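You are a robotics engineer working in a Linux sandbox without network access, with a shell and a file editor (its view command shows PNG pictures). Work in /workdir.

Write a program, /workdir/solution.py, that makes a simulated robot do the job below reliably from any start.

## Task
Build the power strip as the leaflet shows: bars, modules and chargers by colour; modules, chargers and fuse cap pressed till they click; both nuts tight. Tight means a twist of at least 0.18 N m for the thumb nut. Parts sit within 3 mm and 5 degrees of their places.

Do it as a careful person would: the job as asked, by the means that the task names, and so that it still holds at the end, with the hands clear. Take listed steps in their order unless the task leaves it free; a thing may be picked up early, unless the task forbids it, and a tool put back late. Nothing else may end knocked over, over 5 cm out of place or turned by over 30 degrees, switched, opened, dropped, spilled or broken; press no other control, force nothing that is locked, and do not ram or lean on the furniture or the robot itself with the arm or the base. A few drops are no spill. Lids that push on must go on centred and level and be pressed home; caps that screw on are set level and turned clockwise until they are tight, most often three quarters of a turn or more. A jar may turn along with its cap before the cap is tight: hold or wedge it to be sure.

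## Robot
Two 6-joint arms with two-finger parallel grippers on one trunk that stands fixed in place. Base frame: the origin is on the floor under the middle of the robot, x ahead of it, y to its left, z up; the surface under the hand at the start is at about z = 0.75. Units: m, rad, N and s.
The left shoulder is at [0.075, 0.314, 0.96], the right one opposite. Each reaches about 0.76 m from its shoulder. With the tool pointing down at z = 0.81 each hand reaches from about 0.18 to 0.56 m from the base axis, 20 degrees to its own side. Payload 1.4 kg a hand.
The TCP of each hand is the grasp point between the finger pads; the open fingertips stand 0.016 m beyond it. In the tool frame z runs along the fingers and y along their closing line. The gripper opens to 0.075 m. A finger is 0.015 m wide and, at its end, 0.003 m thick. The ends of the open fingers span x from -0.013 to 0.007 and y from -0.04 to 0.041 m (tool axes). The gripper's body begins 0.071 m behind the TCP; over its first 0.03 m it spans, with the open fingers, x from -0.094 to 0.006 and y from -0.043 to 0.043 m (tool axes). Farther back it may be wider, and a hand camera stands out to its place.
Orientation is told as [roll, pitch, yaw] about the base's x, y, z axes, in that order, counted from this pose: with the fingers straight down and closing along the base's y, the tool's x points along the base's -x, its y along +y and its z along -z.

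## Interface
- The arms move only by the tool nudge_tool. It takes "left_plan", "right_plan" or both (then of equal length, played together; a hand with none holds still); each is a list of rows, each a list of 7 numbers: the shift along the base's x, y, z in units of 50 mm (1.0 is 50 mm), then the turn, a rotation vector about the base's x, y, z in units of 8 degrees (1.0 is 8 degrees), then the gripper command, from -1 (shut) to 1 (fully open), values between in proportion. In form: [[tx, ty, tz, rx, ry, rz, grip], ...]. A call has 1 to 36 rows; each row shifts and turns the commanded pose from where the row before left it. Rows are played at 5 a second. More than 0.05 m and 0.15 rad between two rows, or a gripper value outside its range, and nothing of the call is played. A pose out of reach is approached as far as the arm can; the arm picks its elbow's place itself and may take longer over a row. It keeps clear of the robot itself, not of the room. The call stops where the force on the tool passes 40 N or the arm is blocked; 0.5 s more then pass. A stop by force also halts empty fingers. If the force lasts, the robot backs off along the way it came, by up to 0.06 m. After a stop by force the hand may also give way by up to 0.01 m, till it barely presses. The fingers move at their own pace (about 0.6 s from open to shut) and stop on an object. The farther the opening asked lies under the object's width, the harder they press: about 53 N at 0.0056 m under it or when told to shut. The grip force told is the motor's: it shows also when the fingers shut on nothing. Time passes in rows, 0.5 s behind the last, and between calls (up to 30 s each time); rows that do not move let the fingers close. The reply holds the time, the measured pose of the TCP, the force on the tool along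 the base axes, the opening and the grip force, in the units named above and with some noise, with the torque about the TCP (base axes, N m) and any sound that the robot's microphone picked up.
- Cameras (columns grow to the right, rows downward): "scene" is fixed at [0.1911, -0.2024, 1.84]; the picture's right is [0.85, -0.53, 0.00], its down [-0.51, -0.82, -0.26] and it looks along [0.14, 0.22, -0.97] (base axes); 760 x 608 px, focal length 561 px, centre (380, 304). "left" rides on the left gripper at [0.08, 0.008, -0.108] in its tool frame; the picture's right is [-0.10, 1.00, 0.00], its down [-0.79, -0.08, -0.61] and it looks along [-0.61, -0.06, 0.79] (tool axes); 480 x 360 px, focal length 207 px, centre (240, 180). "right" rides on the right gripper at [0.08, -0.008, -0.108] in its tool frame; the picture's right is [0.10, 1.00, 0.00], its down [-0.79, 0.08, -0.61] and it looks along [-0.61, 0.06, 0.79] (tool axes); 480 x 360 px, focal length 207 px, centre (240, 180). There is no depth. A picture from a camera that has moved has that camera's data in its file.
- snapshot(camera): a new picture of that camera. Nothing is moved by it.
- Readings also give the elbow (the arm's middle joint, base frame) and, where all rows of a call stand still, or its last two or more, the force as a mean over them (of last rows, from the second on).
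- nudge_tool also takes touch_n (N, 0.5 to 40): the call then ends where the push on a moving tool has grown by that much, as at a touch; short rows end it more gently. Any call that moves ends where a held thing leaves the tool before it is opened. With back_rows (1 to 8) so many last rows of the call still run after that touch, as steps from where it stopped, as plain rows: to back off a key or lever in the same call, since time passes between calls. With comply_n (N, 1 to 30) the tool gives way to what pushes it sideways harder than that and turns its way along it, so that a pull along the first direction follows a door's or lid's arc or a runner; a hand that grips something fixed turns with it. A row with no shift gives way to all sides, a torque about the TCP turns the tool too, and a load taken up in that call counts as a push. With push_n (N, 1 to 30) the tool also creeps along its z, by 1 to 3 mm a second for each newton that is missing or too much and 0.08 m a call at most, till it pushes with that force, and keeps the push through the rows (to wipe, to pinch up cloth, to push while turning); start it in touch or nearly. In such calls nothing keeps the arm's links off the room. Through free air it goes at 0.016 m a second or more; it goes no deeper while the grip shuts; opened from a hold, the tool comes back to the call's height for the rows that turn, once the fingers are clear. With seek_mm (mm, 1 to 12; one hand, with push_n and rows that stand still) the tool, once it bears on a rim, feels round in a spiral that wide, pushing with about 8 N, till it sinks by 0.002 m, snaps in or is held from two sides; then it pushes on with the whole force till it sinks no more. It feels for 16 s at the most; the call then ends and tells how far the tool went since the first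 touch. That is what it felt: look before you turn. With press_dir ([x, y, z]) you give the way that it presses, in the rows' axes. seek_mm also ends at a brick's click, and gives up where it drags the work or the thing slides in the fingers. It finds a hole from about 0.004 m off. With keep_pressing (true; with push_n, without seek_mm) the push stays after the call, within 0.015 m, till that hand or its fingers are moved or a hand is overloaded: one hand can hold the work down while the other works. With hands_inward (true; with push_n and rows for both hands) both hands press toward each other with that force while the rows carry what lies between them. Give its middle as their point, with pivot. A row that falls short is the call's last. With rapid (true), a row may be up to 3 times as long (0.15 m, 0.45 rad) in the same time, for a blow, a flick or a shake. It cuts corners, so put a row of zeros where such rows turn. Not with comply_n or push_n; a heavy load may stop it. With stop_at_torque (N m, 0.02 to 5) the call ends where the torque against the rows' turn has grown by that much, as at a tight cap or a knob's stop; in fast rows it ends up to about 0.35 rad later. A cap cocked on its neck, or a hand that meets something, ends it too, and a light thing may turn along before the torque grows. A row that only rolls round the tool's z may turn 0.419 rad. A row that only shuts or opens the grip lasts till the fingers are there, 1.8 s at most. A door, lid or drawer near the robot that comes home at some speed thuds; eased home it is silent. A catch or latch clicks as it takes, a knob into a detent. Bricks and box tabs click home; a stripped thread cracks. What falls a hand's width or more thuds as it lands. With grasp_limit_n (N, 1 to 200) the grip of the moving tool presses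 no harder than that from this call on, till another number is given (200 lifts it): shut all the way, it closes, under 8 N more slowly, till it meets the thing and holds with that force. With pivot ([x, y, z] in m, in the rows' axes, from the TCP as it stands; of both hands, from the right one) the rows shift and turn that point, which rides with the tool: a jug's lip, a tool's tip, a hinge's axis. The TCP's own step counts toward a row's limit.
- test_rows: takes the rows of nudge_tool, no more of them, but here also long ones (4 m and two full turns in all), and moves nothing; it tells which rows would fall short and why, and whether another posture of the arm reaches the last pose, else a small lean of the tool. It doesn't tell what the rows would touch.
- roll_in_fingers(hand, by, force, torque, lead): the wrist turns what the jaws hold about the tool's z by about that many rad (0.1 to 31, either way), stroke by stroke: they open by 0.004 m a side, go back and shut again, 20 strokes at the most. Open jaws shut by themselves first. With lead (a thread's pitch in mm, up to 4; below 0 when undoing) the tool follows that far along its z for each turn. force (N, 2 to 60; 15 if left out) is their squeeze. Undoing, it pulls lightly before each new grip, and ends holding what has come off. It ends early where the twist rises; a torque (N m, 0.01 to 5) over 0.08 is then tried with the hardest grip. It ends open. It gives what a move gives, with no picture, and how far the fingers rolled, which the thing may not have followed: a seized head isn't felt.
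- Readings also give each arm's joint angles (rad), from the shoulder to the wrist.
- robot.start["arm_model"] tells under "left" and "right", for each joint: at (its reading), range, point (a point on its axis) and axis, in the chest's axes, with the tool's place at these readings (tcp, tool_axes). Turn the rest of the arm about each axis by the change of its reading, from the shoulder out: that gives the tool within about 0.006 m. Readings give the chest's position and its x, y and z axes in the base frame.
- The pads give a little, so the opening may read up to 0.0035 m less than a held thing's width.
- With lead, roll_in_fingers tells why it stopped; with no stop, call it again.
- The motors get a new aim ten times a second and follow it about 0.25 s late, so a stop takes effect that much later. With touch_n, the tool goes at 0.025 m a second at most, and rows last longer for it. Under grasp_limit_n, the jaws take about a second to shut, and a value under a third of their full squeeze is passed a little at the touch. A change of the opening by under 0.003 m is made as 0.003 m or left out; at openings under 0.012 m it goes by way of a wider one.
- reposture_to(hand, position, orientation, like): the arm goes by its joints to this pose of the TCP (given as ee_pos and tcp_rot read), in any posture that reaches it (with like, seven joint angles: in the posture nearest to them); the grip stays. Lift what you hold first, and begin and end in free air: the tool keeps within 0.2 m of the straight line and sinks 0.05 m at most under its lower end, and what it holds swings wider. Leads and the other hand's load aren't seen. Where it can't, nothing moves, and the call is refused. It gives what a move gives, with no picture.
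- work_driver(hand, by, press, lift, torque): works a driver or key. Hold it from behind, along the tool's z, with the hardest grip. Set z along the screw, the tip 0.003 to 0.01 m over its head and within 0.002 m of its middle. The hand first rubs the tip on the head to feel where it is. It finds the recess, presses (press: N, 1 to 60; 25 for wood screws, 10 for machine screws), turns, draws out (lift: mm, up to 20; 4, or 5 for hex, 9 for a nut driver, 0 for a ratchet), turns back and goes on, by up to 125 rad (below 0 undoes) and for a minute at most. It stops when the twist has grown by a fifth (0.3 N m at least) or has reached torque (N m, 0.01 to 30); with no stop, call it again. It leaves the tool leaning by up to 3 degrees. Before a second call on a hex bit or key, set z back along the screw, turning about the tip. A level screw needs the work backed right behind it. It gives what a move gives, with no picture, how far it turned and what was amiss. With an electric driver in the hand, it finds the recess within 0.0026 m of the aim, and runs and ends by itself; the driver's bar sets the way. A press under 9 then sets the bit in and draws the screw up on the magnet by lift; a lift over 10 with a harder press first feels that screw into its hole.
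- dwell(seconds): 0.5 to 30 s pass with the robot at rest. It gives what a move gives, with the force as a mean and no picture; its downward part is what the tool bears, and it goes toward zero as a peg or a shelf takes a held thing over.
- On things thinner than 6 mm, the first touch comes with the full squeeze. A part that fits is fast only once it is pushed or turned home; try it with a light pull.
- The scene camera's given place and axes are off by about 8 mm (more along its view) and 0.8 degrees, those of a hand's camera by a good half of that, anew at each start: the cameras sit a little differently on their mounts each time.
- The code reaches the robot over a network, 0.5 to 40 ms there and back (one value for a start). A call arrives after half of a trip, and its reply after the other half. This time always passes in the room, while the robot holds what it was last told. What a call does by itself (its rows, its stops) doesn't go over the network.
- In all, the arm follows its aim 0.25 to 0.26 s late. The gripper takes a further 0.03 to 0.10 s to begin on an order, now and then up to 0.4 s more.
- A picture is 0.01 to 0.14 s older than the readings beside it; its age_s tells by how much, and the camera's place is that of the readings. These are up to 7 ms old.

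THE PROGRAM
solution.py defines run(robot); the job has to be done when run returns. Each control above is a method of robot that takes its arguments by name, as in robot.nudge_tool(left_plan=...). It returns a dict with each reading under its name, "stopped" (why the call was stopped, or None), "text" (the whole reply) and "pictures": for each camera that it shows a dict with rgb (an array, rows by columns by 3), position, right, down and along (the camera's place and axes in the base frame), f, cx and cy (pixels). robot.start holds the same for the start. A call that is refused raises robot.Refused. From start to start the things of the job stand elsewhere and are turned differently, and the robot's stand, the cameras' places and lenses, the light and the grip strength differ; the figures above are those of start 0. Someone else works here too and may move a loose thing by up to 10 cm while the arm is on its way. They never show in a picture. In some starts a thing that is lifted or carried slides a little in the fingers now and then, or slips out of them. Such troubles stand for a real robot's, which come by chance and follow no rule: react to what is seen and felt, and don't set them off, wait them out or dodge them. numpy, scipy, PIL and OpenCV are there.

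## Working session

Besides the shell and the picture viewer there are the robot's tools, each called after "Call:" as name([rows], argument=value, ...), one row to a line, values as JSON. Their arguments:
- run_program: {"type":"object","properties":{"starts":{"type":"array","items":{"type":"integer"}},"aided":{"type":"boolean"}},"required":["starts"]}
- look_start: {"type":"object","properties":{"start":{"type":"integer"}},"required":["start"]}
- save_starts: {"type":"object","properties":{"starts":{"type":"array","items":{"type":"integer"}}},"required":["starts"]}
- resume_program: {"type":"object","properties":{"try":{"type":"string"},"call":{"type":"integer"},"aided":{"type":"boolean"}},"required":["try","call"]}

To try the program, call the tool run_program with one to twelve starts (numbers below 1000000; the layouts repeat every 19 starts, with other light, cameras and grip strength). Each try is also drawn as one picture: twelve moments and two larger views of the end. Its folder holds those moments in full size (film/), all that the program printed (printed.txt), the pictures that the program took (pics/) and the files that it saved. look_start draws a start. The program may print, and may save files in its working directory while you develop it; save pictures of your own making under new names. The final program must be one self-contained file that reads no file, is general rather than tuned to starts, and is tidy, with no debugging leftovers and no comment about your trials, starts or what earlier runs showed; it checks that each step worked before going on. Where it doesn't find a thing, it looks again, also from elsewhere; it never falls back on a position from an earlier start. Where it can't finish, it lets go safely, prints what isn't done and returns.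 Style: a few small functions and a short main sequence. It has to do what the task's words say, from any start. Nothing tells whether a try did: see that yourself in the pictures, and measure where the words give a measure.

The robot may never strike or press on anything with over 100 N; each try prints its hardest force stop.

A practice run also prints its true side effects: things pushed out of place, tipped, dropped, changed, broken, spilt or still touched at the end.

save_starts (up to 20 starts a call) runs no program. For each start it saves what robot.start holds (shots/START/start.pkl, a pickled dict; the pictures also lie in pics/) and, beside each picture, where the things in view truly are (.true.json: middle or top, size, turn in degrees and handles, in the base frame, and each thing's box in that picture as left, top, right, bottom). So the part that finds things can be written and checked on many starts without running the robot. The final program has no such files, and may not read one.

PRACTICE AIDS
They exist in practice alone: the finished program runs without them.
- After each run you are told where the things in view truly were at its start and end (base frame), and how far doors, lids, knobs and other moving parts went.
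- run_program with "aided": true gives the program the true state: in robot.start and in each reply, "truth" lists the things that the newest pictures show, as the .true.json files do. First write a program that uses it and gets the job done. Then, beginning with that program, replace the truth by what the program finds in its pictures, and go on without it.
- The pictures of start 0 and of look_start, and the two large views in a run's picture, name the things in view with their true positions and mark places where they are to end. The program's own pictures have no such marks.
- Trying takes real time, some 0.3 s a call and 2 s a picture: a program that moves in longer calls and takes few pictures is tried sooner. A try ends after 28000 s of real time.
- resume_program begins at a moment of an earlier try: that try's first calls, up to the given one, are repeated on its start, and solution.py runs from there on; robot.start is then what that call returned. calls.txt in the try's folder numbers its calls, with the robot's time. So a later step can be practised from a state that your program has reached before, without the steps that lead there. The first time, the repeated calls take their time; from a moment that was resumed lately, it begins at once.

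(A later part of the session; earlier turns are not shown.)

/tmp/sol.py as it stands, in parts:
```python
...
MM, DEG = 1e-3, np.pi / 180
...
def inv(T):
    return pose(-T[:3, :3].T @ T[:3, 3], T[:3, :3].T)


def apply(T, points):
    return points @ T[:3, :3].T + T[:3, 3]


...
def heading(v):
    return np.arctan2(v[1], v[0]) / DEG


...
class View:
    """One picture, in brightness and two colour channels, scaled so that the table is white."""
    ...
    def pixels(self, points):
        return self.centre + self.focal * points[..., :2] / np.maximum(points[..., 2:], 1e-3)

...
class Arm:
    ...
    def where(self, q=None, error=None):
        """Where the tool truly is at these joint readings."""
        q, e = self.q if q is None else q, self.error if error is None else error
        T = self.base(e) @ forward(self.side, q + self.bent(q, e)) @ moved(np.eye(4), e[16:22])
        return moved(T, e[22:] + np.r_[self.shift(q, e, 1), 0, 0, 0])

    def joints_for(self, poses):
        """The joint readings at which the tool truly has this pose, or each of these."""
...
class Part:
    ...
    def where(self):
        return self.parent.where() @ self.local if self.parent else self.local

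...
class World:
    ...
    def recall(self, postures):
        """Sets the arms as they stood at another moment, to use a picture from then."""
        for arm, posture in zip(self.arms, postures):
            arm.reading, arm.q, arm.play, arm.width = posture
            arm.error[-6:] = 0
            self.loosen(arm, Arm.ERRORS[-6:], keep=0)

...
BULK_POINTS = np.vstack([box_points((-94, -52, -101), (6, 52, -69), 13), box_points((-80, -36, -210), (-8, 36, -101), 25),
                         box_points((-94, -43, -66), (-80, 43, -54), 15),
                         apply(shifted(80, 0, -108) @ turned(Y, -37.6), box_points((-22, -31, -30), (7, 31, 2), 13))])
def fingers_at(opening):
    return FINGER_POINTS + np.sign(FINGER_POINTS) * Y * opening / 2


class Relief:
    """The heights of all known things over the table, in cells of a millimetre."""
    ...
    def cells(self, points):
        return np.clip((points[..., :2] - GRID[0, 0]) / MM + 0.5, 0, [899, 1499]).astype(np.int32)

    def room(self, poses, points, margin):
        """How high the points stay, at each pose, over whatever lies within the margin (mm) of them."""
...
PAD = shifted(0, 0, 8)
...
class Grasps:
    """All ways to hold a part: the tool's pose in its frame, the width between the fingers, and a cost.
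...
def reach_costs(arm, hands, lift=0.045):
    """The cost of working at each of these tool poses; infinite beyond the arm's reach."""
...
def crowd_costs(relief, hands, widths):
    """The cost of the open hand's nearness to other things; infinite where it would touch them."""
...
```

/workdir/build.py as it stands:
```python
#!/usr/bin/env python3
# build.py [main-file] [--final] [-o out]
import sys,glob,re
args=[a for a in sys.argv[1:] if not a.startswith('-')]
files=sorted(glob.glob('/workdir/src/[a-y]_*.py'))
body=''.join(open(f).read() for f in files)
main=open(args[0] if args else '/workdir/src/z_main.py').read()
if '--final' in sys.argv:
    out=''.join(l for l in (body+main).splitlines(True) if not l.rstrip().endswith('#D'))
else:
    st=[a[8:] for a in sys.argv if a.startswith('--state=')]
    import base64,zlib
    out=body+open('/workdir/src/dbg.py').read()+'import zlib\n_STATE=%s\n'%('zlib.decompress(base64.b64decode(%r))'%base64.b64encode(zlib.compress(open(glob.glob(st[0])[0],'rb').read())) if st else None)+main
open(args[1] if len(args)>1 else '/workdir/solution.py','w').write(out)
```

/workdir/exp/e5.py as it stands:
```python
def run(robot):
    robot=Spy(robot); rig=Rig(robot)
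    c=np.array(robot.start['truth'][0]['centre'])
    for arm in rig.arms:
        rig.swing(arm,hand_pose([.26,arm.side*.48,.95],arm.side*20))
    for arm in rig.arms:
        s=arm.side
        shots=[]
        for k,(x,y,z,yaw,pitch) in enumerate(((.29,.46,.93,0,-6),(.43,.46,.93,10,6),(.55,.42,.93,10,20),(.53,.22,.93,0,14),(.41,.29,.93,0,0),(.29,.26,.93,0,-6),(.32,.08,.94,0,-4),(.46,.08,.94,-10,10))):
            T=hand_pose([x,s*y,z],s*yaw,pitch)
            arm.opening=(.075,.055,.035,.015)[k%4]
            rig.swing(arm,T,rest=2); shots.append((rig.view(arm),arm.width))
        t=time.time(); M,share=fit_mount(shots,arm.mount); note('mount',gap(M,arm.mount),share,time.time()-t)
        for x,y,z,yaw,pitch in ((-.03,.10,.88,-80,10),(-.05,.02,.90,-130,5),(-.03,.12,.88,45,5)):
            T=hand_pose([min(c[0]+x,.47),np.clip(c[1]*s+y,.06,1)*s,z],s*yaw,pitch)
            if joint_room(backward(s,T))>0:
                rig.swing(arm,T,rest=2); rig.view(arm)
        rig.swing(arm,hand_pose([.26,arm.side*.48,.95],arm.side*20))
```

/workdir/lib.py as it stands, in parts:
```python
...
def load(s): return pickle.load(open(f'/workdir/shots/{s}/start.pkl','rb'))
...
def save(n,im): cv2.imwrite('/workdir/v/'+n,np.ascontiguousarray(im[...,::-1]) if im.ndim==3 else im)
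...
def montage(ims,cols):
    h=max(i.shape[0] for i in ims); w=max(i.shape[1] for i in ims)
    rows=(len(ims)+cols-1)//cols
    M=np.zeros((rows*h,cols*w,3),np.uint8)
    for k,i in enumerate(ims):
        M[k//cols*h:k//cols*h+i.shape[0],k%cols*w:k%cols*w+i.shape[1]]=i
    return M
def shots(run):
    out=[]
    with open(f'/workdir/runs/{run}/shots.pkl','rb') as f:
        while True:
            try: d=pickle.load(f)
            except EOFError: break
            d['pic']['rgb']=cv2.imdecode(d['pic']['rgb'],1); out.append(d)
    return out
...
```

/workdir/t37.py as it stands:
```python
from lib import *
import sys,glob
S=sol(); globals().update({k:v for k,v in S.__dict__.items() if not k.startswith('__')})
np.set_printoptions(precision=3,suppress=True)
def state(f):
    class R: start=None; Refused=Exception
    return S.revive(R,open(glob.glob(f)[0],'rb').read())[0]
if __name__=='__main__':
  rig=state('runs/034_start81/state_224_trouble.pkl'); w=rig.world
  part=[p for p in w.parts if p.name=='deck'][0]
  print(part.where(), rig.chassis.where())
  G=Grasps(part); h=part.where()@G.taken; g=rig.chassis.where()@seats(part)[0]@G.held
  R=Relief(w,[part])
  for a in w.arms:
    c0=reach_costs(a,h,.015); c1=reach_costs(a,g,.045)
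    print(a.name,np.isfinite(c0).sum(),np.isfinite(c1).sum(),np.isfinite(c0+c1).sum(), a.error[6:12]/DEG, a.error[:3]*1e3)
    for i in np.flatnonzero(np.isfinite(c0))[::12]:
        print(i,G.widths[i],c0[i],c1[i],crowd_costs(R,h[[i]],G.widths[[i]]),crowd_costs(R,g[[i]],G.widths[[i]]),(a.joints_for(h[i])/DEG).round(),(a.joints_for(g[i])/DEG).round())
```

View /workdir/runs/038_start131/film.png

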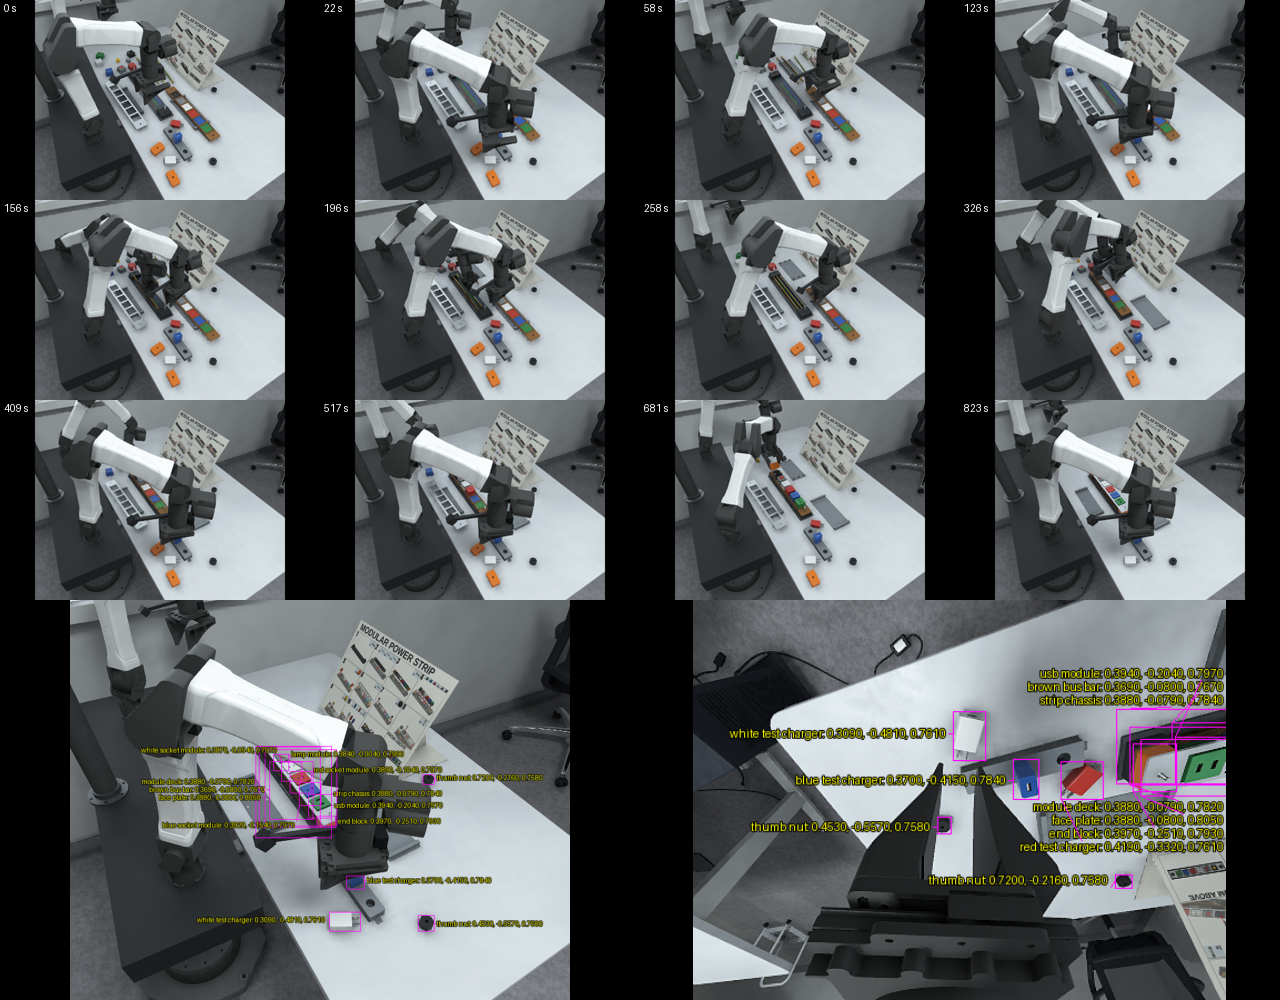

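```bash
cd /workdir && export OMP_NUM_THREADS=1 && cat > t48.py <<'EOF'
from t37 import *
rig=state('runs/038_start131/state_668_face*'); w=rig.world
part=max([p for p in w.parts if p.kind=='nut'],key=lambda p:p.where()[0,3])
print(part.where()[:3,3], rig.chassis.where()[:3,3], [ (p.where()[:3,3],heading(p.where()[:3,0])) for p in w.parts if p.name=='leaflet'])
a=w.arms[1]; print(a.error[6:12]/DEG, a.error[:3]*1e3)
R=Relief(w,[part])
G=Grasps(part); h=part.where()@G.taken
q=a.joints_for(h); c0=reach_costs(a,h,.015)
print(np.isfinite(c0).sum())
for i in np.argsort(-q[:,2])[:25]:
    print(i,G.widths[i],((G.held[i]@PAD)[:3,3]*1e3).round(),round(np.arccos(-h[i,2,2])/DEG),c0[i].round(1),crowd_costs(R,h[[i]],G.widths[[i]]),R.room(h[[i]],BULK_POINTS,7)*1e3,R.room(h[[i]],fingers_at(G.widths[i]+.009),2)*1e3,(q[i]/DEG).round())
import pickle
st=pickle.load(open('shots/17/start.pkl','rb'))
for j in st['arm_model']['right']['joints'] if 'joints' in st['arm_model']['right'] else st['arm_model']['right'].items(): print(j)
EOF
python3 t48.py; python3 sh.py 038_start121 311 -s 2 -k 1
```

```text
[ 0.721 -0.212  0.75 ] [ 0.387 -0.077  0.75 ] [(array([0.621, 0.032, 0.75 ]), np.float64(4.0))]
[-0.02  -0.263  0.112 -1.863  0.859  1.103] [0.112 1.327 2.397]
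70
1679 0.0264 [-2.  5. 15.] 60 4.0 [inf] [-14.24] [-17.997] [  6.  68.  68. -14.   6.   3.]
1539 0.0264 [-2.  5. 12.] 60 4.0 [inf] [-17.24] [-20.997] [  6.  68.  68. -14.   6.   3.]
1540 0.0264 [-0.  0. 15.] 42 inf [inf] [-1.649] [-17.787] [   6.   68.   68.    4.    5. -175.]
1400 0.0264 [-0.  0. 12.] 42 inf [inf] [-4.649] [-20.787] [   6.   69.   68.    3.    5. -175.]
1644 0.0264 [ 0. -0. 15.] 60 4.0 [inf] [-28.084] [-39.999] [  6.  69.  66. -13.   6.   2.]
1504 0.0264 [ 0. -0. 12.] 60 4.0 [inf] [-31.084] [-42.999] [  6.  69.  65. -13.   6.   2.]
1575 0.0264 [ 2. -5. 15.] 42 inf [inf] [-9.706] [-43.108] [   6.   70.   65.    5.    4. -175.]
1435 0.0264 [ 2. -5. 12.] 42 inf [inf] [-12.706] [-46.108] [   6.   70.   65.    5.    4. -175.]
1399 0.0286 [ 0.  5. 15.] 60 4.0 [inf] [-40.236] [-101.599] [ 12.  69.  65. -11. -18. -12.]
1259 0.0286 [ 0.  5. 12.] 60 4.0 [inf] [-43.236] [-104.599] [ 12.  69.  65. -11. -18. -12.]
1678 0.0264 [-2.  5. 15.] 57 3.6 [inf] [-27.889] [-33.376] [ 6. 68. 64. -8.  6.  3.]
1538 0.0264 [-2.  5. 12.] 57 3.6 [inf] [-30.889] [-36.376] [ 6. 69. 64. -8.  6.  3.]
1541 0.0264 [ 0.  0. 15.] 39 inf [inf] [-1.863] [-37.986] [   6.   69.   64.   10.    4. -175.]
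1401 0.0264 [ 0.  0. 12.] 39 inf [inf] [-4.863] [-40.986] [   6.   69.   64.   10.    4. -175.]
1260 0.0286 [ 0.  0. 15.] 42 inf [inf] [-35.602] [-103.658] [ 12.  70.  64.   8. -15. 163.]
1120 0.0286 [ 0.  0. 12.] 42 inf [inf] [-38.602] [-106.658] [ 12.  71.  63.   8. -15. 163.]
1364 0.0286 [ 0.  0. 15.] 60 4.0 [inf] [-54.062] [-106.242] [ 11.  70.  62.  -9. -18. -12.]
1224 0.0286 [ 0.  0. 12.] 60 4.0 [inf] [-57.062] [-109.242] [ 11.  70.  62. -10. -18. -12.]
1643 0.0264 [ 0.  0. 15.] 57 3.6 [inf] [-27.897] [-44.162] [ 6. 70. 61. -6.  6.  3.]
1503 0.0264 [ 0.  0. 12.] 57 3.6 [inf] [-30.897] [-47.162] [ 6. 70. 61. -7.  6.  3.]
1576 0.0264 [ 2. -5. 15.] 39 inf [inf] [-6.834] [-41.761] [   6.   70.   61.   11.    4. -175.]
1436 0.0264 [ 2. -5. 12.] 39 inf [inf] [-9.834] [-44.761] [   6.   71.   61.   11.    4. -175.]
1295 0.0286 [-0. -5. 15.] 42 inf [inf] [-53.224] [-108.557] [ 12.  71.  61.   9. -15. 163.]
1155 0.0286 [-0. -5. 12.] 42 inf [inf] [-56.224] [-111.557] [ 12.  72.  61.   9. -15. 163.]
1398 0.0286 [ 0.  5. 15.] 57 3.6 [inf] [-53.868] [-100.318] [ 11.  70.  61.  -4. -17. -13.]
('at', [0.12287, 0.02077, 0.0, 1.83068, 1.2898, 1.56696, 0.12287])
('range', [[-2.58309, 3.01942], [-1.53589, 2.05949], [0.0, 0.0], [0.03491, 3.05433], [-1.53589, 1.53589], [0.03491, 3.10669], [-2.05949, 2.05949]])
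('point', [[0.06, -0.3, -0.0409], [0.0798, -0.2975, 0.0], [0.0798, -0.2975, 0.0], [0.0853, -0.2969, 0.2639], [0.3354, -0.2659, 0.2538], [0.3747, -0.2611, 0.1798], [0.3355, -0.2658, 0.1445]])
('axis', [[0.0, 0.0, 1.0], [-0.1226, 0.9925, 0.0], [0.0, 0.0, 0.0], [-0.1226, 0.9925, 0.0], [-0.1226, 0.9925, 0.0], [-0.9925, -0.1226, -0.0004], [0.0, 0.0038, -1.0]])
('slides', [False, False, False, False, False, False, False])
('tcp', [0.2914, -0.2653, 0.0135])
('tool_axes', [[-1.0, 0.0, 0.0], [0.0, 1.0, 0.0038], [0.0, 0.0038, -1.0]])
```

View /workdir/v/a.png

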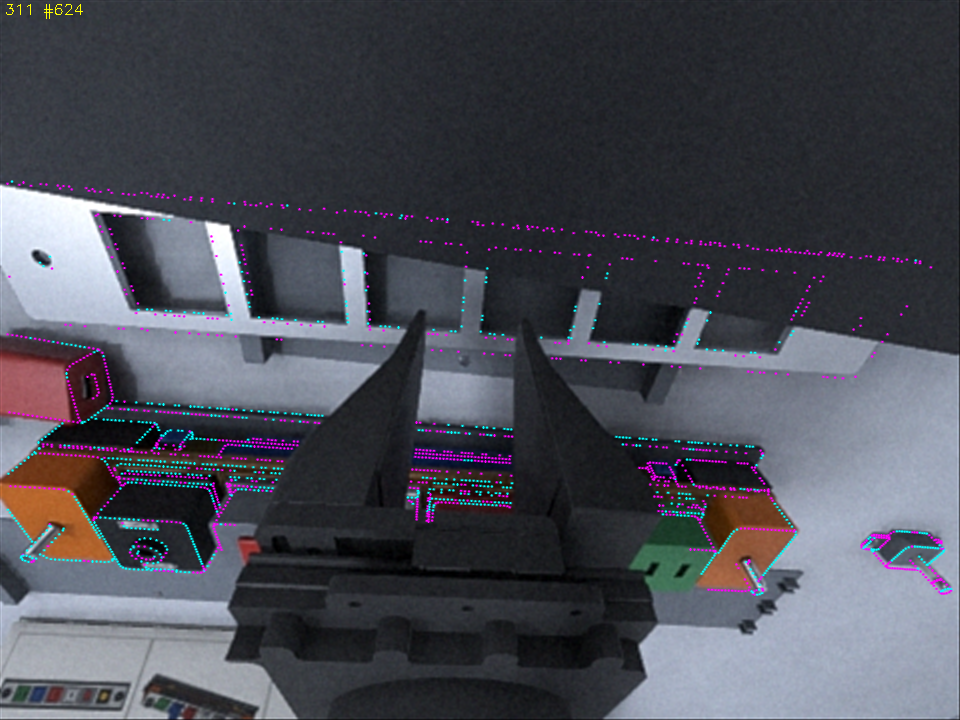

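```bash
cd /workdir && export OMP_NUM_THREADS=1 && cat > t48.py <<'EOF'
from t37 import *
rig=state('runs/038_start131/state_668_face*'); w=rig.world
part=max([p for p in w.parts if p.kind=='nut'],key=lambda p:p.where()[0,3])
print(part.where())
a=w.arms[1]
R=Relief(w,[part])
G=Grasps(part); h=part.where()@G.taken
q=a.joints_for(h); c0=reach_costs(a,h,.015)
print(len(h),np.isfinite(c0).sum())
for i in [i for i in np.argsort(-q[:,2]) if np.isfinite(c0[i])][:40]:
    P=apply(h[i],BULK_POINTS); F=apply(h[i],fingers_at(.035))
    print(i,G.widths[i],((G.held[i]@PAD)[:3,3]*1e3).round(),round(np.arccos(-h[i,2,2])/DEG),c0[i].round(1),crowd_costs(R,h[[i]],G.widths[[i]]),(R.room(h[[i]],BULK_POINTS,7)*1e3).round(1),(R.room(h[[i]],fingers_at(G.widths[i]+.009),2)*1e3).round(1),(q[i]/DEG).round(),(P[:,2].min()*1e3).round(),(F[:,2].min()*1e3).round())
im=np.clip((R.heights[0]-.75)*2500,0,255).astype(np.uint8); c=R.cells(part.where()[:3,3]); cv2.circle(im,(int(c[1]),int(c[0])),14,255,1); cv2.imwrite('v/a.png',im[::-1,::-1])
EOF
python3 t48.py
```

```text
[[ 0.153 -0.988  0.002  0.721]
 [ 0.988  0.153 -0.002 -0.212]
 [ 0.002  0.003  1.     0.75 ]
 [ 0.     0.     0.     1.   ]]
2240 70
1679 0.0264 [-2.  5. 15.] 60 4.0 [inf] [-14.2] [-18.] [  6.  68.  68. -14.   6.   3.] 743.0 756.0
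1539 0.0264 [-2.  5. 12.] 60 4.0 [inf] [-17.2] [-21.] [  6.  68.  68. -14.   6.   3.] 740.0 753.0
1644 0.0264 [ 0. -0. 15.] 60 4.0 [inf] [-28.1] [-40.] [  6.  69.  66. -13.   6.   2.] 743.0 756.0
1504 0.0264 [ 0. -0. 12.] 60 4.0 [inf] [-31.1] [-43.] [  6.  69.  65. -13.   6.   2.] 740.0 753.0
1399 0.0286 [ 0.  5. 15.] 60 4.0 [inf] [-40.2] [-101.6] [ 12.  69.  65. -11. -18. -12.] 743.0 756.0
1259 0.0286 [ 0.  5. 12.] 60 4.0 [inf] [-43.2] [-104.6] [ 12.  69.  65. -11. -18. -12.] 740.0 753.0
1678 0.0264 [-2.  5. 15.] 57 3.6 [inf] [-27.9] [-33.4] [ 6. 68. 64. -8.  6.  3.] 752.0 755.0
1538 0.0264 [-2.  5. 12.] 57 3.6 [inf] [-30.9] [-36.4] [ 6. 69. 64. -8.  6.  3.] 749.0 752.0
1364 0.0286 [ 0.  0. 15.] 60 4.0 [inf] [-54.1] [-106.2] [ 11.  70.  62.  -9. -18. -12.] 743.0 756.0
1224 0.0286 [ 0.  0. 12.] 60 4.0 [inf] [-57.1] [-109.2] [ 11.  70.  62. -10. -18. -12.] 740.0 753.0
1643 0.0264 [ 0.  0. 15.] 57 3.6 [inf] [-27.9] [-44.2] [ 6. 70. 61. -6.  6.  3.] 752.0 755.0
1503 0.0264 [ 0.  0. 12.] 57 3.6 [inf] [-30.9] [-47.2] [ 6. 70. 61. -7.  6.  3.] 749.0 752.0
1398 0.0286 [ 0.  5. 15.] 57 3.6 [inf] [-53.9] [-100.3] [ 11.  70.  61.  -4. -17. -13.] 752.0 755.0
1258 0.0286 [ 0.  5. 12.] 57 3.6 [inf] [-56.9] [-103.3] [ 11.  70.  61.  -5. -17. -13.] 749.0 752.0
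1677 0.0264 [-2.  5. 15.] 54 3.2 [inf] [-28.] [-43.5] [ 6. 69. 59. -1.  6.  3.] 761.0 755.0
1537 0.0264 [-2.  5. 12.] 54 3.2 [inf] [-31.] [-46.5] [ 6. 70. 59. -1.  6.  3.] 758.0 752.0
1363 0.0286 [ 0.  0. 15.] 57 3.6 [inf] [-65.6] [-104.8] [ 11.  71.  58.  -3. -17. -12.] 752.0 755.0
1223 0.0286 [ 0.  0. 12.] 57 3.6 [inf] [-68.6] [-107.8] [ 11.  71.  58.  -3. -17. -12.] 749.0 752.0
1642 0.0264 [ 0.  0. 15.] 54 3.2 [inf] [-39.3] [-48.2] [ 6. 71. 56.  1.  6.  3.] 761.0 755.0
1502 0.0264 [ 0.  0. 12.] 54 3.2 [inf] [-42.3] [-51.2] [ 6. 71. 56.  0.  6.  3.] 758.0 752.0
1959 0.0286 [-4.  4. 15.] 60 4.0 [inf] [-7.1] [5.6] [ 1. 73. 56. -2. 30. 18.] 743.0 756.0
1819 0.0286 [-4.  4. 12.] 60 4.0 [inf] [-10.1] [2.6] [ 1. 73. 56. -2. 30. 18.] 740.0 753.0
1397 0.0286 [ 0.  5. 15.] 54 3.2 [inf] [-65.3] [-103.4] [ 11.  71.  56.   3. -17. -13.] 761.0 755.0
1257 0.0286 [ 0.  5. 12.] 54 3.2 [inf] [-68.3] [-106.4] [ 11.  71.  56.   2. -17. -13.] 758.0 752.0
1676 0.0264 [-2.  5. 15.] 51 2.9 [inf] [-39.3] [-47.5] [ 6. 71. 53.  6.  5.  3.] 769.0 755.0
1536 0.0264 [-2.  5. 12.] 51 2.9 [inf] [-42.3] [-50.5] [ 6. 72. 53.  6.  5.  3.] 766.0 752.0
1924 0.0286 [ 0.  0. 15.] 60 4.0 [inf] [-7.1] [5.6] [ 1. 74. 53. -1. 30. 18.] 743.0 756.0
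1784 0.0286 [ 0.  0. 12.] 60 4.0 [inf] [-10.1] [2.6] [ 1. 74. 53. -1. 30. 18.] 740.0 753.0
1362 0.0286 [ 0.  0. 15.] 54 3.2 [inf] [-65.3] [-103.4] [ 11.  72.  53.   4. -16. -13.] 761.0 755.0
1222 0.0286 [ 0.  0. 12.] 54 3.2 [inf] [-68.3] [-106.4] [ 11.  73.  53.   4. -16. -13.] 758.0 752.0
1958 0.0286 [-4.  4. 15.] 57 3.6 [inf] [-1.9] [5.4] [ 1. 74. 51.  5. 29. 19.] 752.0 755.0
1818 0.0286 [-4.  4. 12.] 57 3.6 [inf] [-4.9] [2.4] [ 1. 74. 51.  5. 29. 19.] 749.0 752.0
1641 0.0264 [-0.  0. 15.] 51 2.9 [inf] [-54.4] [-70.5] [ 6. 73. 50.  8.  5.  3.] 769.0 755.0
1501 0.0264 [-0.  0. 12.] 51 2.9 [inf] [-57.4] [-73.5] [ 6. 73. 50.  7.  5.  3.] 766.0 752.0
1396 0.0286 [ 0.  5. 15.] 51 2.9 [inf] [-80.4] [-102.] [ 11.  73.  49.  10. -16. -14.] 769.0 755.0
1256 0.0286 [ 0.  5. 12.] 51 2.9 [inf] [-83.4] [-105.] [ 11.  73.  49.   9. -16. -14.] 766.0 752.0
1923 0.0286 [ 0.  0. 15.] 57 3.6 [inf] [-1.9] [5.4] [ 2. 75. 48.  6. 28. 19.] 752.0 755.0
1783 0.0286 [ 0.  0. 12.] 57 3.6 [inf] [-4.9] [2.4] [ 2. 76. 48.  6. 28. 19.] 749.0 752.0
1535 0.0264 [-2.  5. 12.] 48 2.6 [inf] [-58.2] [-54.4] [ 6. 74. 46. 13.  5.  4.] 773.0 752.0
1675 0.0264 [-2.  5. 15.] 48 2.6 [inf] [-55.2] [-51.4] [ 6. 74. 46. 14.  5.  4.] 776.0 755.0
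```

```bash
cd /workdir && export OMP_NUM_THREADS=1 && grep -l -i leaflet shots/*/pics/*.true.json | head; cat > t49.py <<'EOF'
from t37 import *
out=[]
for f in glob.glob('runs/03[2468]*/state_*stock.pkl'):
    try: rig=state(f)
    except Exception as e: continue
    w=rig.world; n=int(f.split('start')[1].split('/')[0]); c=rig.chassis.where()
    l=[p for p in w.parts if p.name=='leaflet']
    sc=[x for x in open(f.rsplit('/',1)[0]+'/log.txt') if x.startswith('discover leaflet')]
    out.append((n%19,n,(c[:2,3]*1e3).round().tolist(),l and ((l[0].where()[:2,3]*1e3).round().tolist(),round(heading(l[0].where()[:3,0]))),sc and sc[0].split()[-1]))
for o in sorted(out): print(*o)
EOF
python3 t49.py; python3 sh.py 038_start131 3 7 14 18 -s 1.6 -k 2
```

```text
0 57 [385.0, 122.0] ([621.0, 97.0], 8) [0.35]
1 58 [541.0, -26.0] ([771.0, -65.0], 6) [0.5]
1 77 [538.0, -24.0] ([769.0, -78.0], 8) [0.44]
1 96 [539.0, -26.0] ([771.0, -73.0], 6) [0.52]
2 116 [387.0, -29.0] ([639.0, -73.0], 8) [0.37]
3 79 [436.0, 24.0] ([644.0, 100.0], 4) [0.39]
3 98 [436.0, 22.0] ([641.0, 102.0], 4) [0.39]
3 117 [436.0, 24.0] ([641.0, 105.0], 4) [0.4]
4 99 [386.0, 118.0] ([636.0, 35.0], 0) [0.44]
5 81 [540.0, -82.0] ([784.0, -91.0], 14) [0.57]
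5 100 [542.0, -82.0] ([789.0, -93.0], 14) [0.56]
5 119 [541.0, -82.0] ([786.0, -91.0], 14) [0.57]
7 64 [330.0, 61.0] ([547.0, -574.0], -88) [0.3]
7 83 [329.0, 62.0] ([546.0, -85.0], 4) [0.31]
7 102 [329.0, 60.0] ([547.0, -574.0], -88) [0.29]
7 121 [329.0, 61.0] ([540.0, -574.0], -88) [0.3]
9 85 [477.0, 33.0] ([726.0, -78.0], 14) [0.5]
9 104 [477.0, 31.0] ([724.0, -81.0], 14) [0.5]
10 86 [488.0, 121.0] ([736.0, 85.0], 4) [0.46]
10 105 [487.0, 122.0] ([734.0, 85.0], 4) [0.46]
10 124 [487.0, 122.0] ([736.0, 82.0], 4) [0.45]
11 87 [487.0, -28.0] ([726.0, 45.0], -2) [0.48]
11 106 [487.0, -28.0] ([726.0, 45.0], -2) [0.45]
11 125 [487.0, -28.0] ([726.0, 43.0], -2) [0.46]
12 107 [384.0, -25.0] ([631.0, -128.0], 6) [0.44]
13 127 [388.0, -28.0] ([619.0, -85.0], 2) [0.38]
14 90 [435.0, -77.0] ([671.0, -183.0], 10) [0.41]
15 129 [382.0, 35.0] ([609.0, 102.0], 10) [0.33]
16 92 [483.0, 44.0] ([726.0, 27.0], 14) [0.48]
17 93 [387.0, -77.0] ([621.0, 30.0], 4) [0.38]
17 131 [388.0, -76.0] ([621.0, 32.0], 4) [0.42]
18 75 [540.0, -28.0] ([769.0, -93.0], 2) [0.49]
18 113 [540.0, -29.0] ([769.0, -103.0], 2) [0.49]
18 132 [541.0, -29.0] ([769.0, -100.0], 2) [0.48]
```

View /workdir/v/a.png

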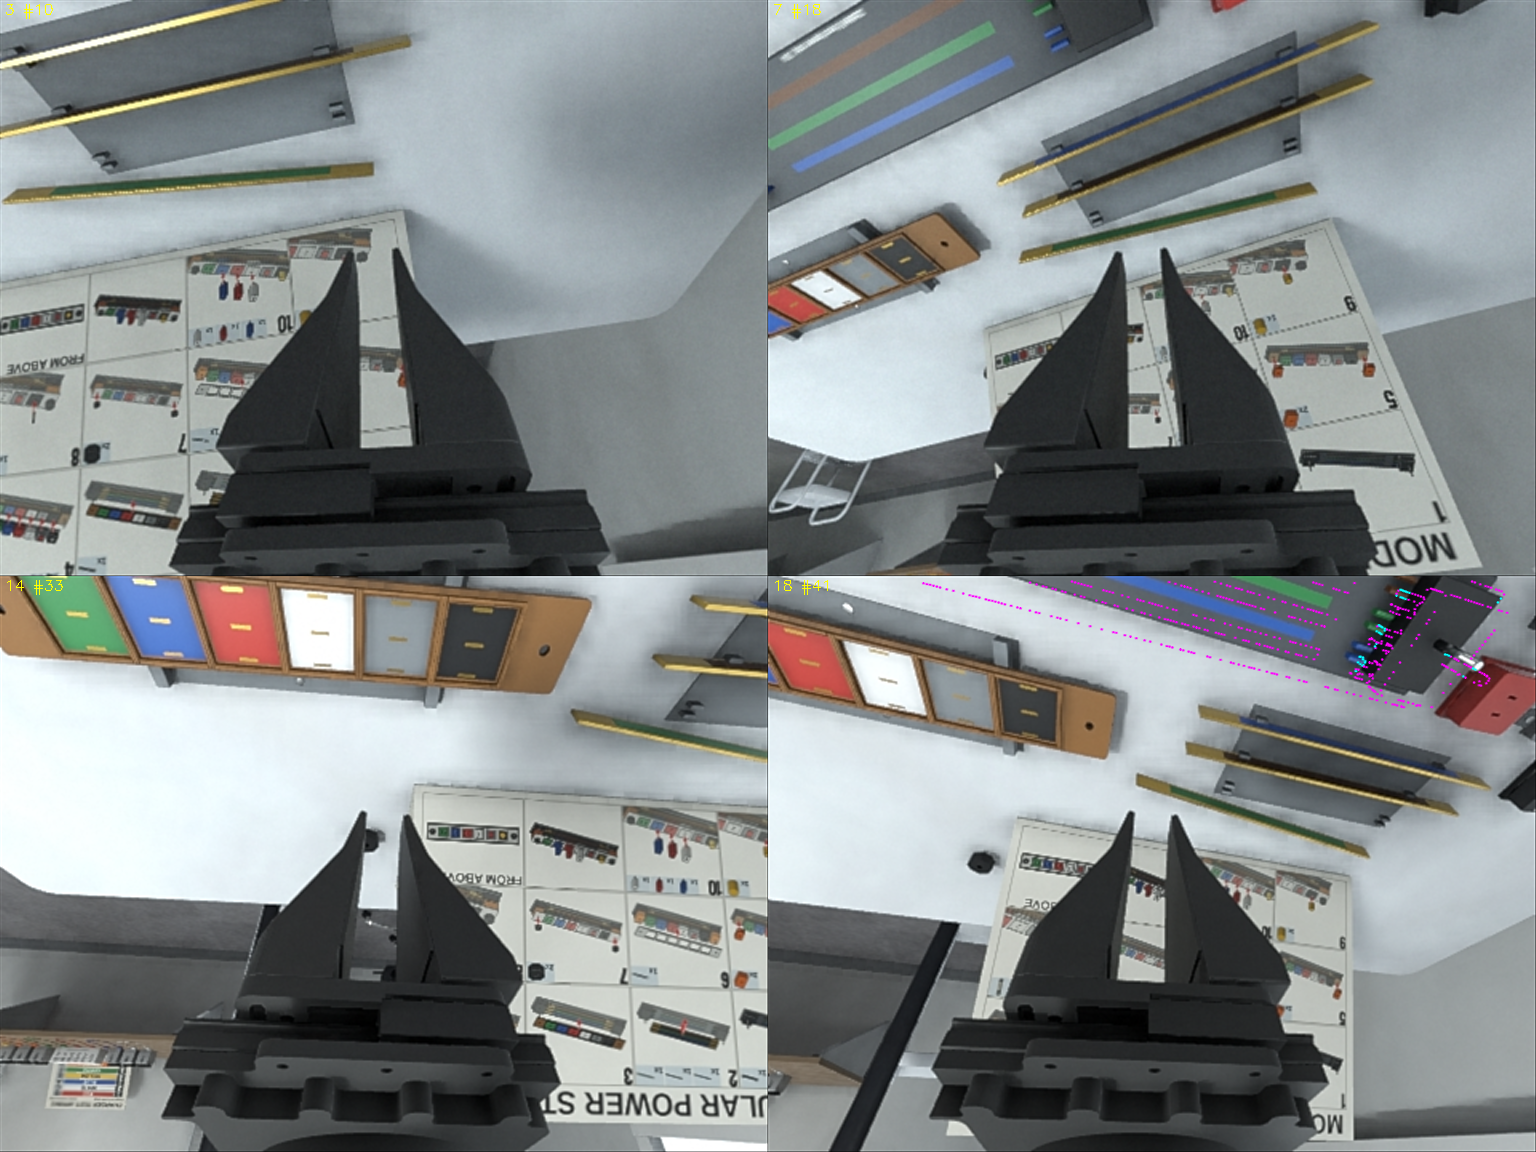

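```bash
cd /workdir && export OMP_NUM_THREADS=1 && grep -n "def world_of" -A22 lib.py; grep -n "def shots" -A14 lib.py; cat > t50.py <<'EOF'
# overlay leaflet on survey shots with stock-state calibration
from t37 import *
run=sys.argv[1]
rig=state('runs/%s/state_*stock.pkl'%run); w=rig.world; sh=shots(run); ims=[]
L=[p for p in w.parts if p.name=='leaflet'][0]
for i in map(int,sys.argv[2:]):
    d=sh[i]; w.recall([(a['reading'],a['q'],a['play'],a['width']) for a in d['arms']])
    arm=w.arms[d['arm']=='right']; v=View(d['pic'],arm); C=arm.where()@arm.mount
    im=cv2.resize(d['pic']['rgb'],None,fx=2,fy=2,interpolation=cv2.INTER_CUBIC)
    P=np.array([[0,y,0] for y in np.linspace(-214,214,30)]+[[x,s*214,1.73*x] for x in range(0,170,10) for s in (-1,1)])*1e-3
    Q=apply(inv(C)@L.where(),P)
    for u in v.pixels(Q[Q[:,2]>.02])*2+.5: cv2.circle(im,tuple(np.round(u).astype(int)),2,(255,0,0),-1)
    ims.append(im)
save('a.png',montage(ims,2))
EOF
python3 t50.py 038_start131 14 18 3 7
```

```text
43:def world_of(S,d,run):
44-    """rebuild the world as it was when the shot was taken"""
45-    w=S.World(load(int(run.split('start')[1].split('_')[0])%19))
46-    w.parts=[S.Part(p['name']) for p in d['parts']]
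47-    for a,s in zip(w.arms,d['arms']):
48-        a.__dict__.update(s); a.held=None if s['held'] is None else w.parts[s['held']]
49-    for p,s in zip(w.parts,d['parts']):
50-        p.local,p.slot,p.parent=s['local'],s['slot'],None if s['parent'] is None else (w.arms+w.parts)[s['parent']]
51-    w.cov=d['cov']; arm=w.arms[d['arm']=='right']
52-    return w,arm,S.View(d['pic'],arm,w.postures())
53-def plot(rows,name='a.png',W=1500,H=150):
54-    ims=[]
55-    for label,ys in rows:
56-        ys=np.atleast_2d(np.array(ys,float)); im=np.full((H,W,3),255,np.uint8); lo,hi=np.nanmin(ys),np.nanmax(ys)
57-        for y,c in zip(ys,[(255,0,0),(0,150,0),(0,0,255),(0,0,0)]):
58-            P=np.int32(np.c_[np.linspace(5,W-5,len(y)),H-5-(y-lo)/(hi-lo+1e-12)*(H-10)]); cv2.polylines(im,[P],False,c,1,cv2.LINE_AA)
59-            for p in P: cv2.circle(im,tuple(p),2,c,-1)
60-        cv2.putText(im,'%s  %.2f..%.2f'%(label,lo,hi),(5,14),0,.5,(0,0,0)); im[-1]=0; ims.append(im)
61-    save(name,np.vstack(ims))
62-def light(run):
63-    out=[]
64-    with open(f'/workdir/runs/{run}/shots.pkl','rb') as f:
65-        while True:
31:def shots(run):
32-    out=[]
33-    with open(f'/workdir/runs/{run}/shots.pkl','rb') as f:
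34-        while True:
35-            try: d=pickle.load(f)
36-            except EOFError: break
37-            d['pic']['rgb']=cv2.imdecode(d['pic']['rgb'],1); out.append(d)
38-    return out
39-def sol(main='exp/e5.py'):
40-    import subprocess,sys,importlib
41-    subprocess.run(f'python3 /workdir/build.py {main} /tmp/sol.py',shell=True); sys.path.insert(0,'/tmp')
42-    return importlib.import_module('sol')
43-def world_of(S,d,run):
44-    """rebuild the world as it was when the shot was taken"""
45-    w=S.World(load(int(run.split('start')[1].split('_')[0])%19))
```

View /workdir/v/a.png

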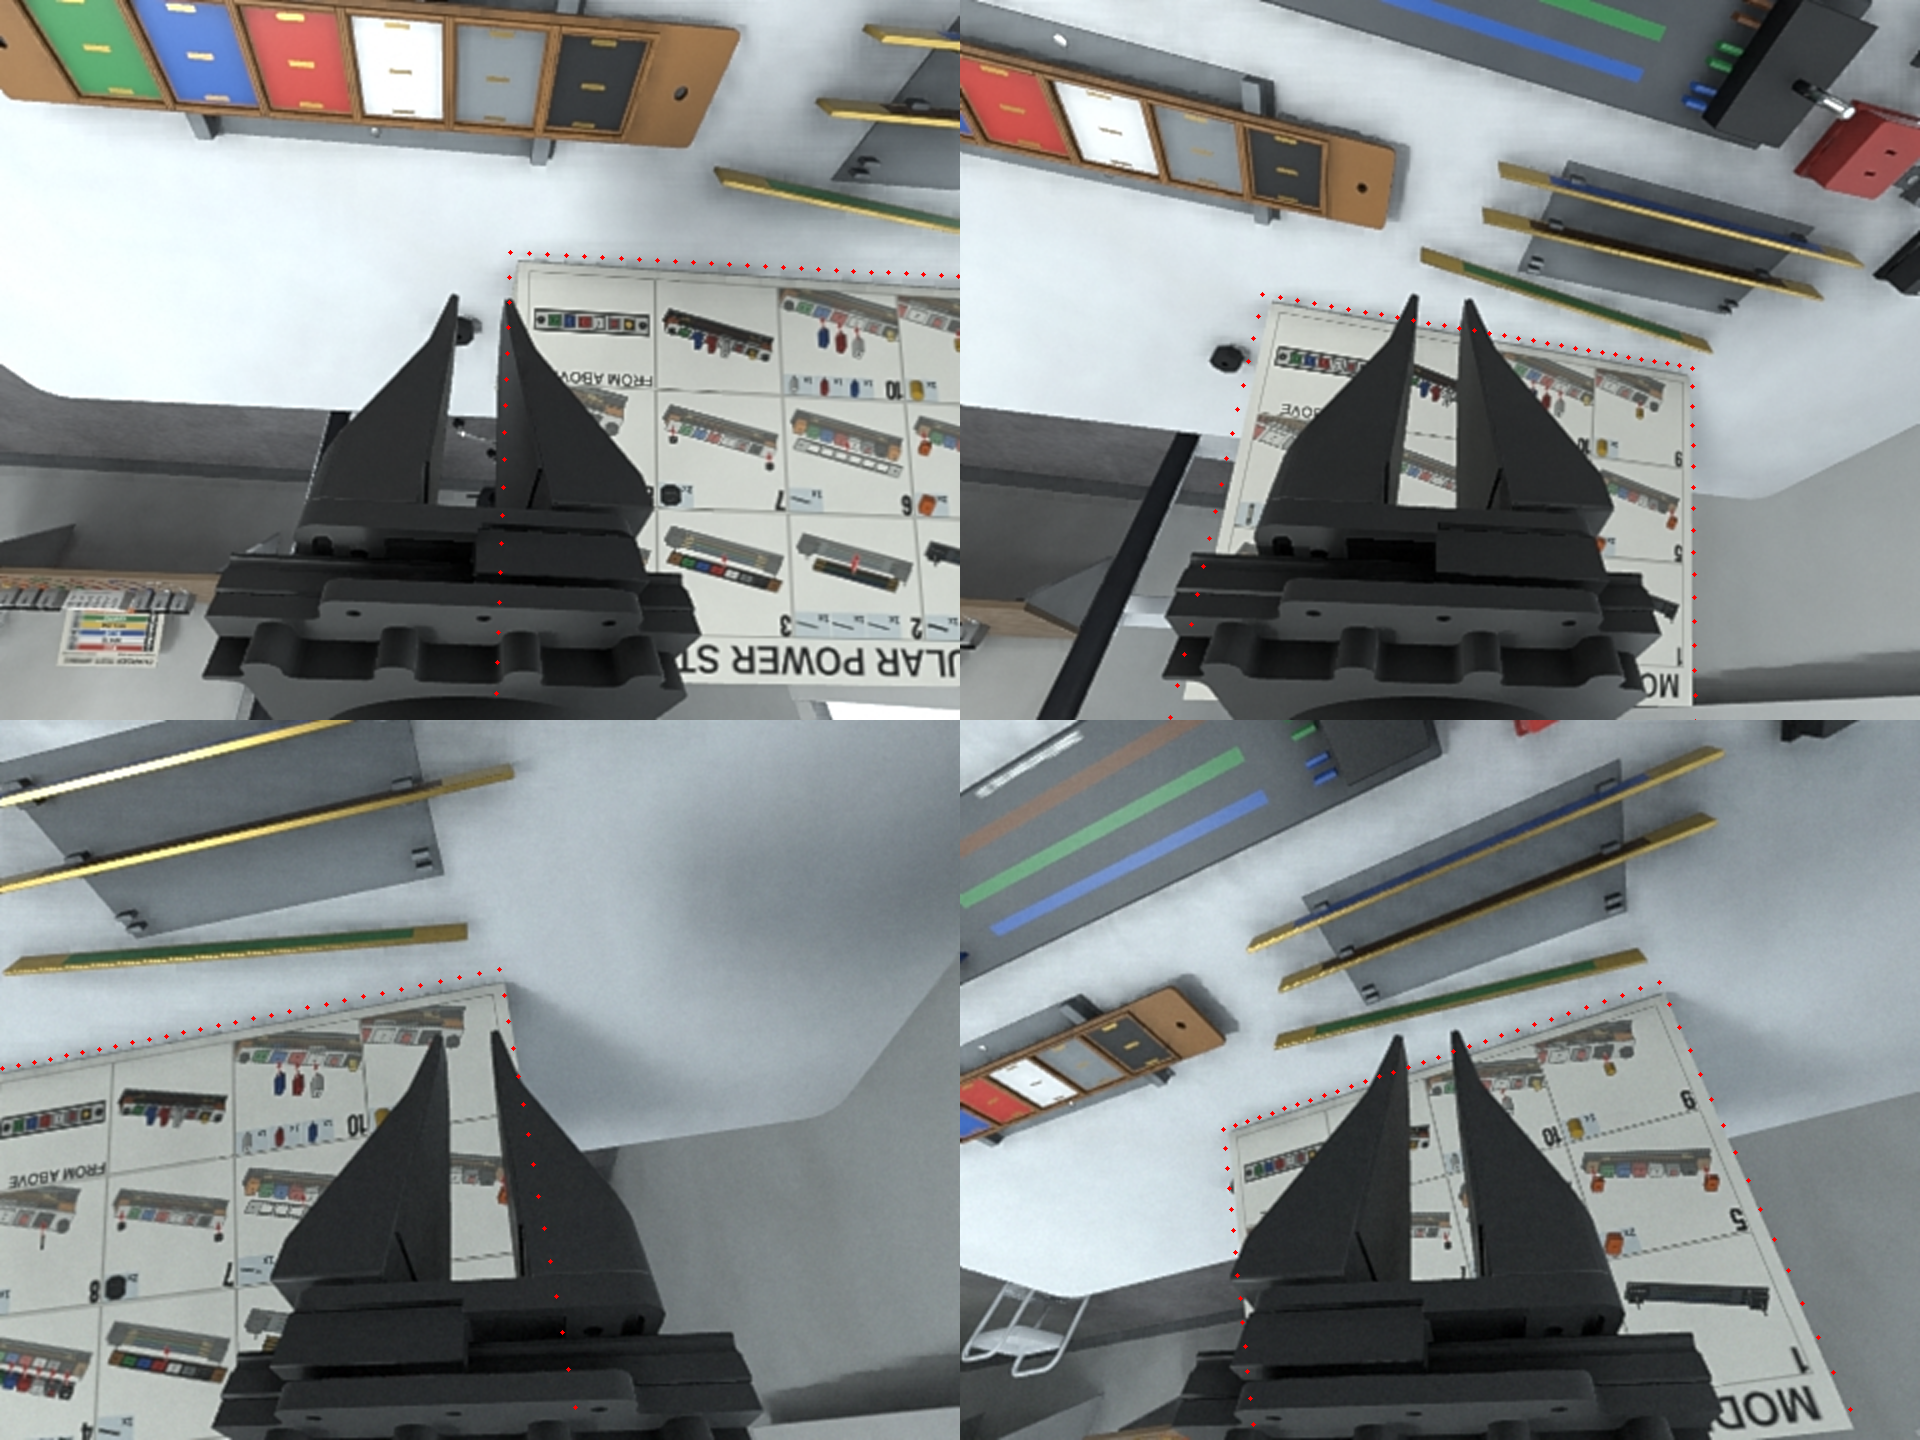

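```bash
cd /workdir && export OMP_NUM_THREADS=1 && sed -i 's/\[:40\]/[40:]/' t48.py && python3 t48.py | tail -31
```

```text
2240 70
1361 0.0286 [ 0.  0. 15.] 51 2.9 [inf] [-80.4] [-102.6] [ 11.  75.  46.  12. -16. -14.] 769.0 755.0
1221 0.0286 [ 0.  0. 12.] 51 2.9 [inf] [-83.4] [-105.6] [ 11.  75.  46.  11. -16. -14.] 766.0 752.0
1957 0.0286 [-4.  4. 15.] 54 3.3 [inf] [-2.] [5.3] [ 2. 76. 45. 12. 27. 21.] 761.0 755.0
1817 0.0286 [-4.  4. 12.] 54 3.3 [inf] [-5.] [2.3] [ 2. 76. 45. 12. 27. 21.] 758.0 752.0
1119 0.0264 [ 2.  5. 15.] 60 4.3 [inf] [-80.] [-136.6] [ 16.  79.  42.  11. -41. -30.] 743.0 756.0
1500 0.0264 [ 0.  0. 12.] 48 2.9 [inf] [-58.2] [-77.9] [ 7. 76. 42. 16.  5.  4.] 773.0 752.0
1640 0.0264 [ 0.  0. 15.] 48 2.9 [inf] [-55.2] [-74.9] [ 7. 76. 42. 16.  5.  4.] 776.0 755.0
979 0.0264 [ 2.  5. 12.] 60 4.4 [inf] [-83.] [-139.6] [ 16.  79.  42.  11. -41. -30.] 740.0 753.0
1255 0.0286 [ 0.  5. 12.] 48 3.0 [inf] [-84.1] [-103.7] [ 11.  76.  41.  17. -15. -14.] 773.0 752.0
1395 0.0286 [ 0.  5. 15.] 48 3.0 [inf] [-81.1] [-100.7] [ 11.  76.  41.  18. -15. -14.] 776.0 755.0
1922 0.0286 [ 0.  0. 15.] 54 3.7 [inf] [-13.4] [5.3] [ 2. 77. 41. 14. 27. 20.] 761.0 755.0
1782 0.0286 [ 0.  0. 12.] 54 3.7 [inf] [-16.4] [2.3] [ 2. 78. 41. 14. 27. 20.] 758.0 752.0
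1084 0.0264 [ 0. -0. 15.] 60 5.3 [inf] [-81.1] [-134.4] [ 16.  80.  39.  13. -40. -29.] 743.0 756.0
944 0.0264 [ 0. -0. 12.] 60 5.4 [inf] [-84.1] [-137.4] [ 16.  81.  39.  12. -40. -29.] 740.0 753.0
1220 0.0286 [-0.  0. 12.] 48 4.9 [inf] [-94.5] [-109.7] [ 10.  78.  37.  20. -15. -14.] 773.0 752.0
1360 0.0286 [-0.  0. 15.] 48 4.9 [inf] [-91.5] [-106.7] [ 10.  78.  37.  20. -15. -14.] 776.0 755.0
1956 0.0286 [-4.  4. 15.] 51 5.3 [inf] [-13.3] [5.1] [ 2. 79. 37. 20. 26. 22.] 769.0 755.0
1816 0.0286 [-4.  4. 12.] 51 5.2 [inf] [-16.3] [2.1] [ 2. 79. 37. 20. 26. 22.] 766.0 752.0
1534 0.0264 [-2.  5. 12.] 45 5.0 [inf] [-69.1] [-73.7] [ 7. 78. 36. 22.  5.  4.] 781.0 752.0
1674 0.0264 [-2.  5. 15.] 45 5.0 [inf] [-66.1] [-70.7] [ 7. 78. 36. 23.  5.  4.] 784.0 755.0
1118 0.0264 [ 2.  5. 15.] 57 7.2 [inf] [-79.9] [-135.6] [ 16.  81.  35.  19. -39. -31.] 752.0 755.0
978 0.0264 [ 2.  5. 12.] 57 7.2 [inf] [-82.9] [-138.6] [ 16.  81.  35.  19. -39. -31.] 749.0 752.0
1921 0.0286 [ 0.  0. 15.] 51 8.7 [inf] [-28.5] [5.1] [ 3. 81. 32. 23. 25. 22.] 769.0 755.0
1781 0.0286 [ 0.  0. 12.] 51 8.7 [inf] [-31.5] [2.1] [ 3. 81. 32. 22. 25. 22.] 766.0 752.0
1083 0.0264 [ 0.  0. 15.] 57 10.7 [inf] [-91.6] [-133.2] [ 15.  83.  30.  21. -38. -31.] 752.0 755.0
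943 0.0264 [ 0.  0. 12.] 57 10.8 [inf] [-94.6] [-136.2] [ 15.  84.  30.  21. -38. -31.] 749.0 752.0
1499 0.0264 [-0.  0. 12.] 45 9.5 [inf] [-85.2] [-79.8] [ 7. 81. 30. 25.  5.  4.] 781.0 752.0
1639 0.0264 [-0.  0. 15.] 45 9.6 [inf] [-82.2] [-76.8] [ 7. 81. 30. 26.  5.  4.] 784.0 755.0
1254 0.0286 [ 0.  5. 12.] 45 9.7 [inf] [-95.] [-102.4] [ 10.  81.  30.  27. -14. -15.] 781.0 752.0
1394 0.0286 [ 0.  5. 15.] 45 9.8 [inf] [-92.] [-99.4] [ 10.  80.  30.  27. -14. -15.] 784.0 755.0
```

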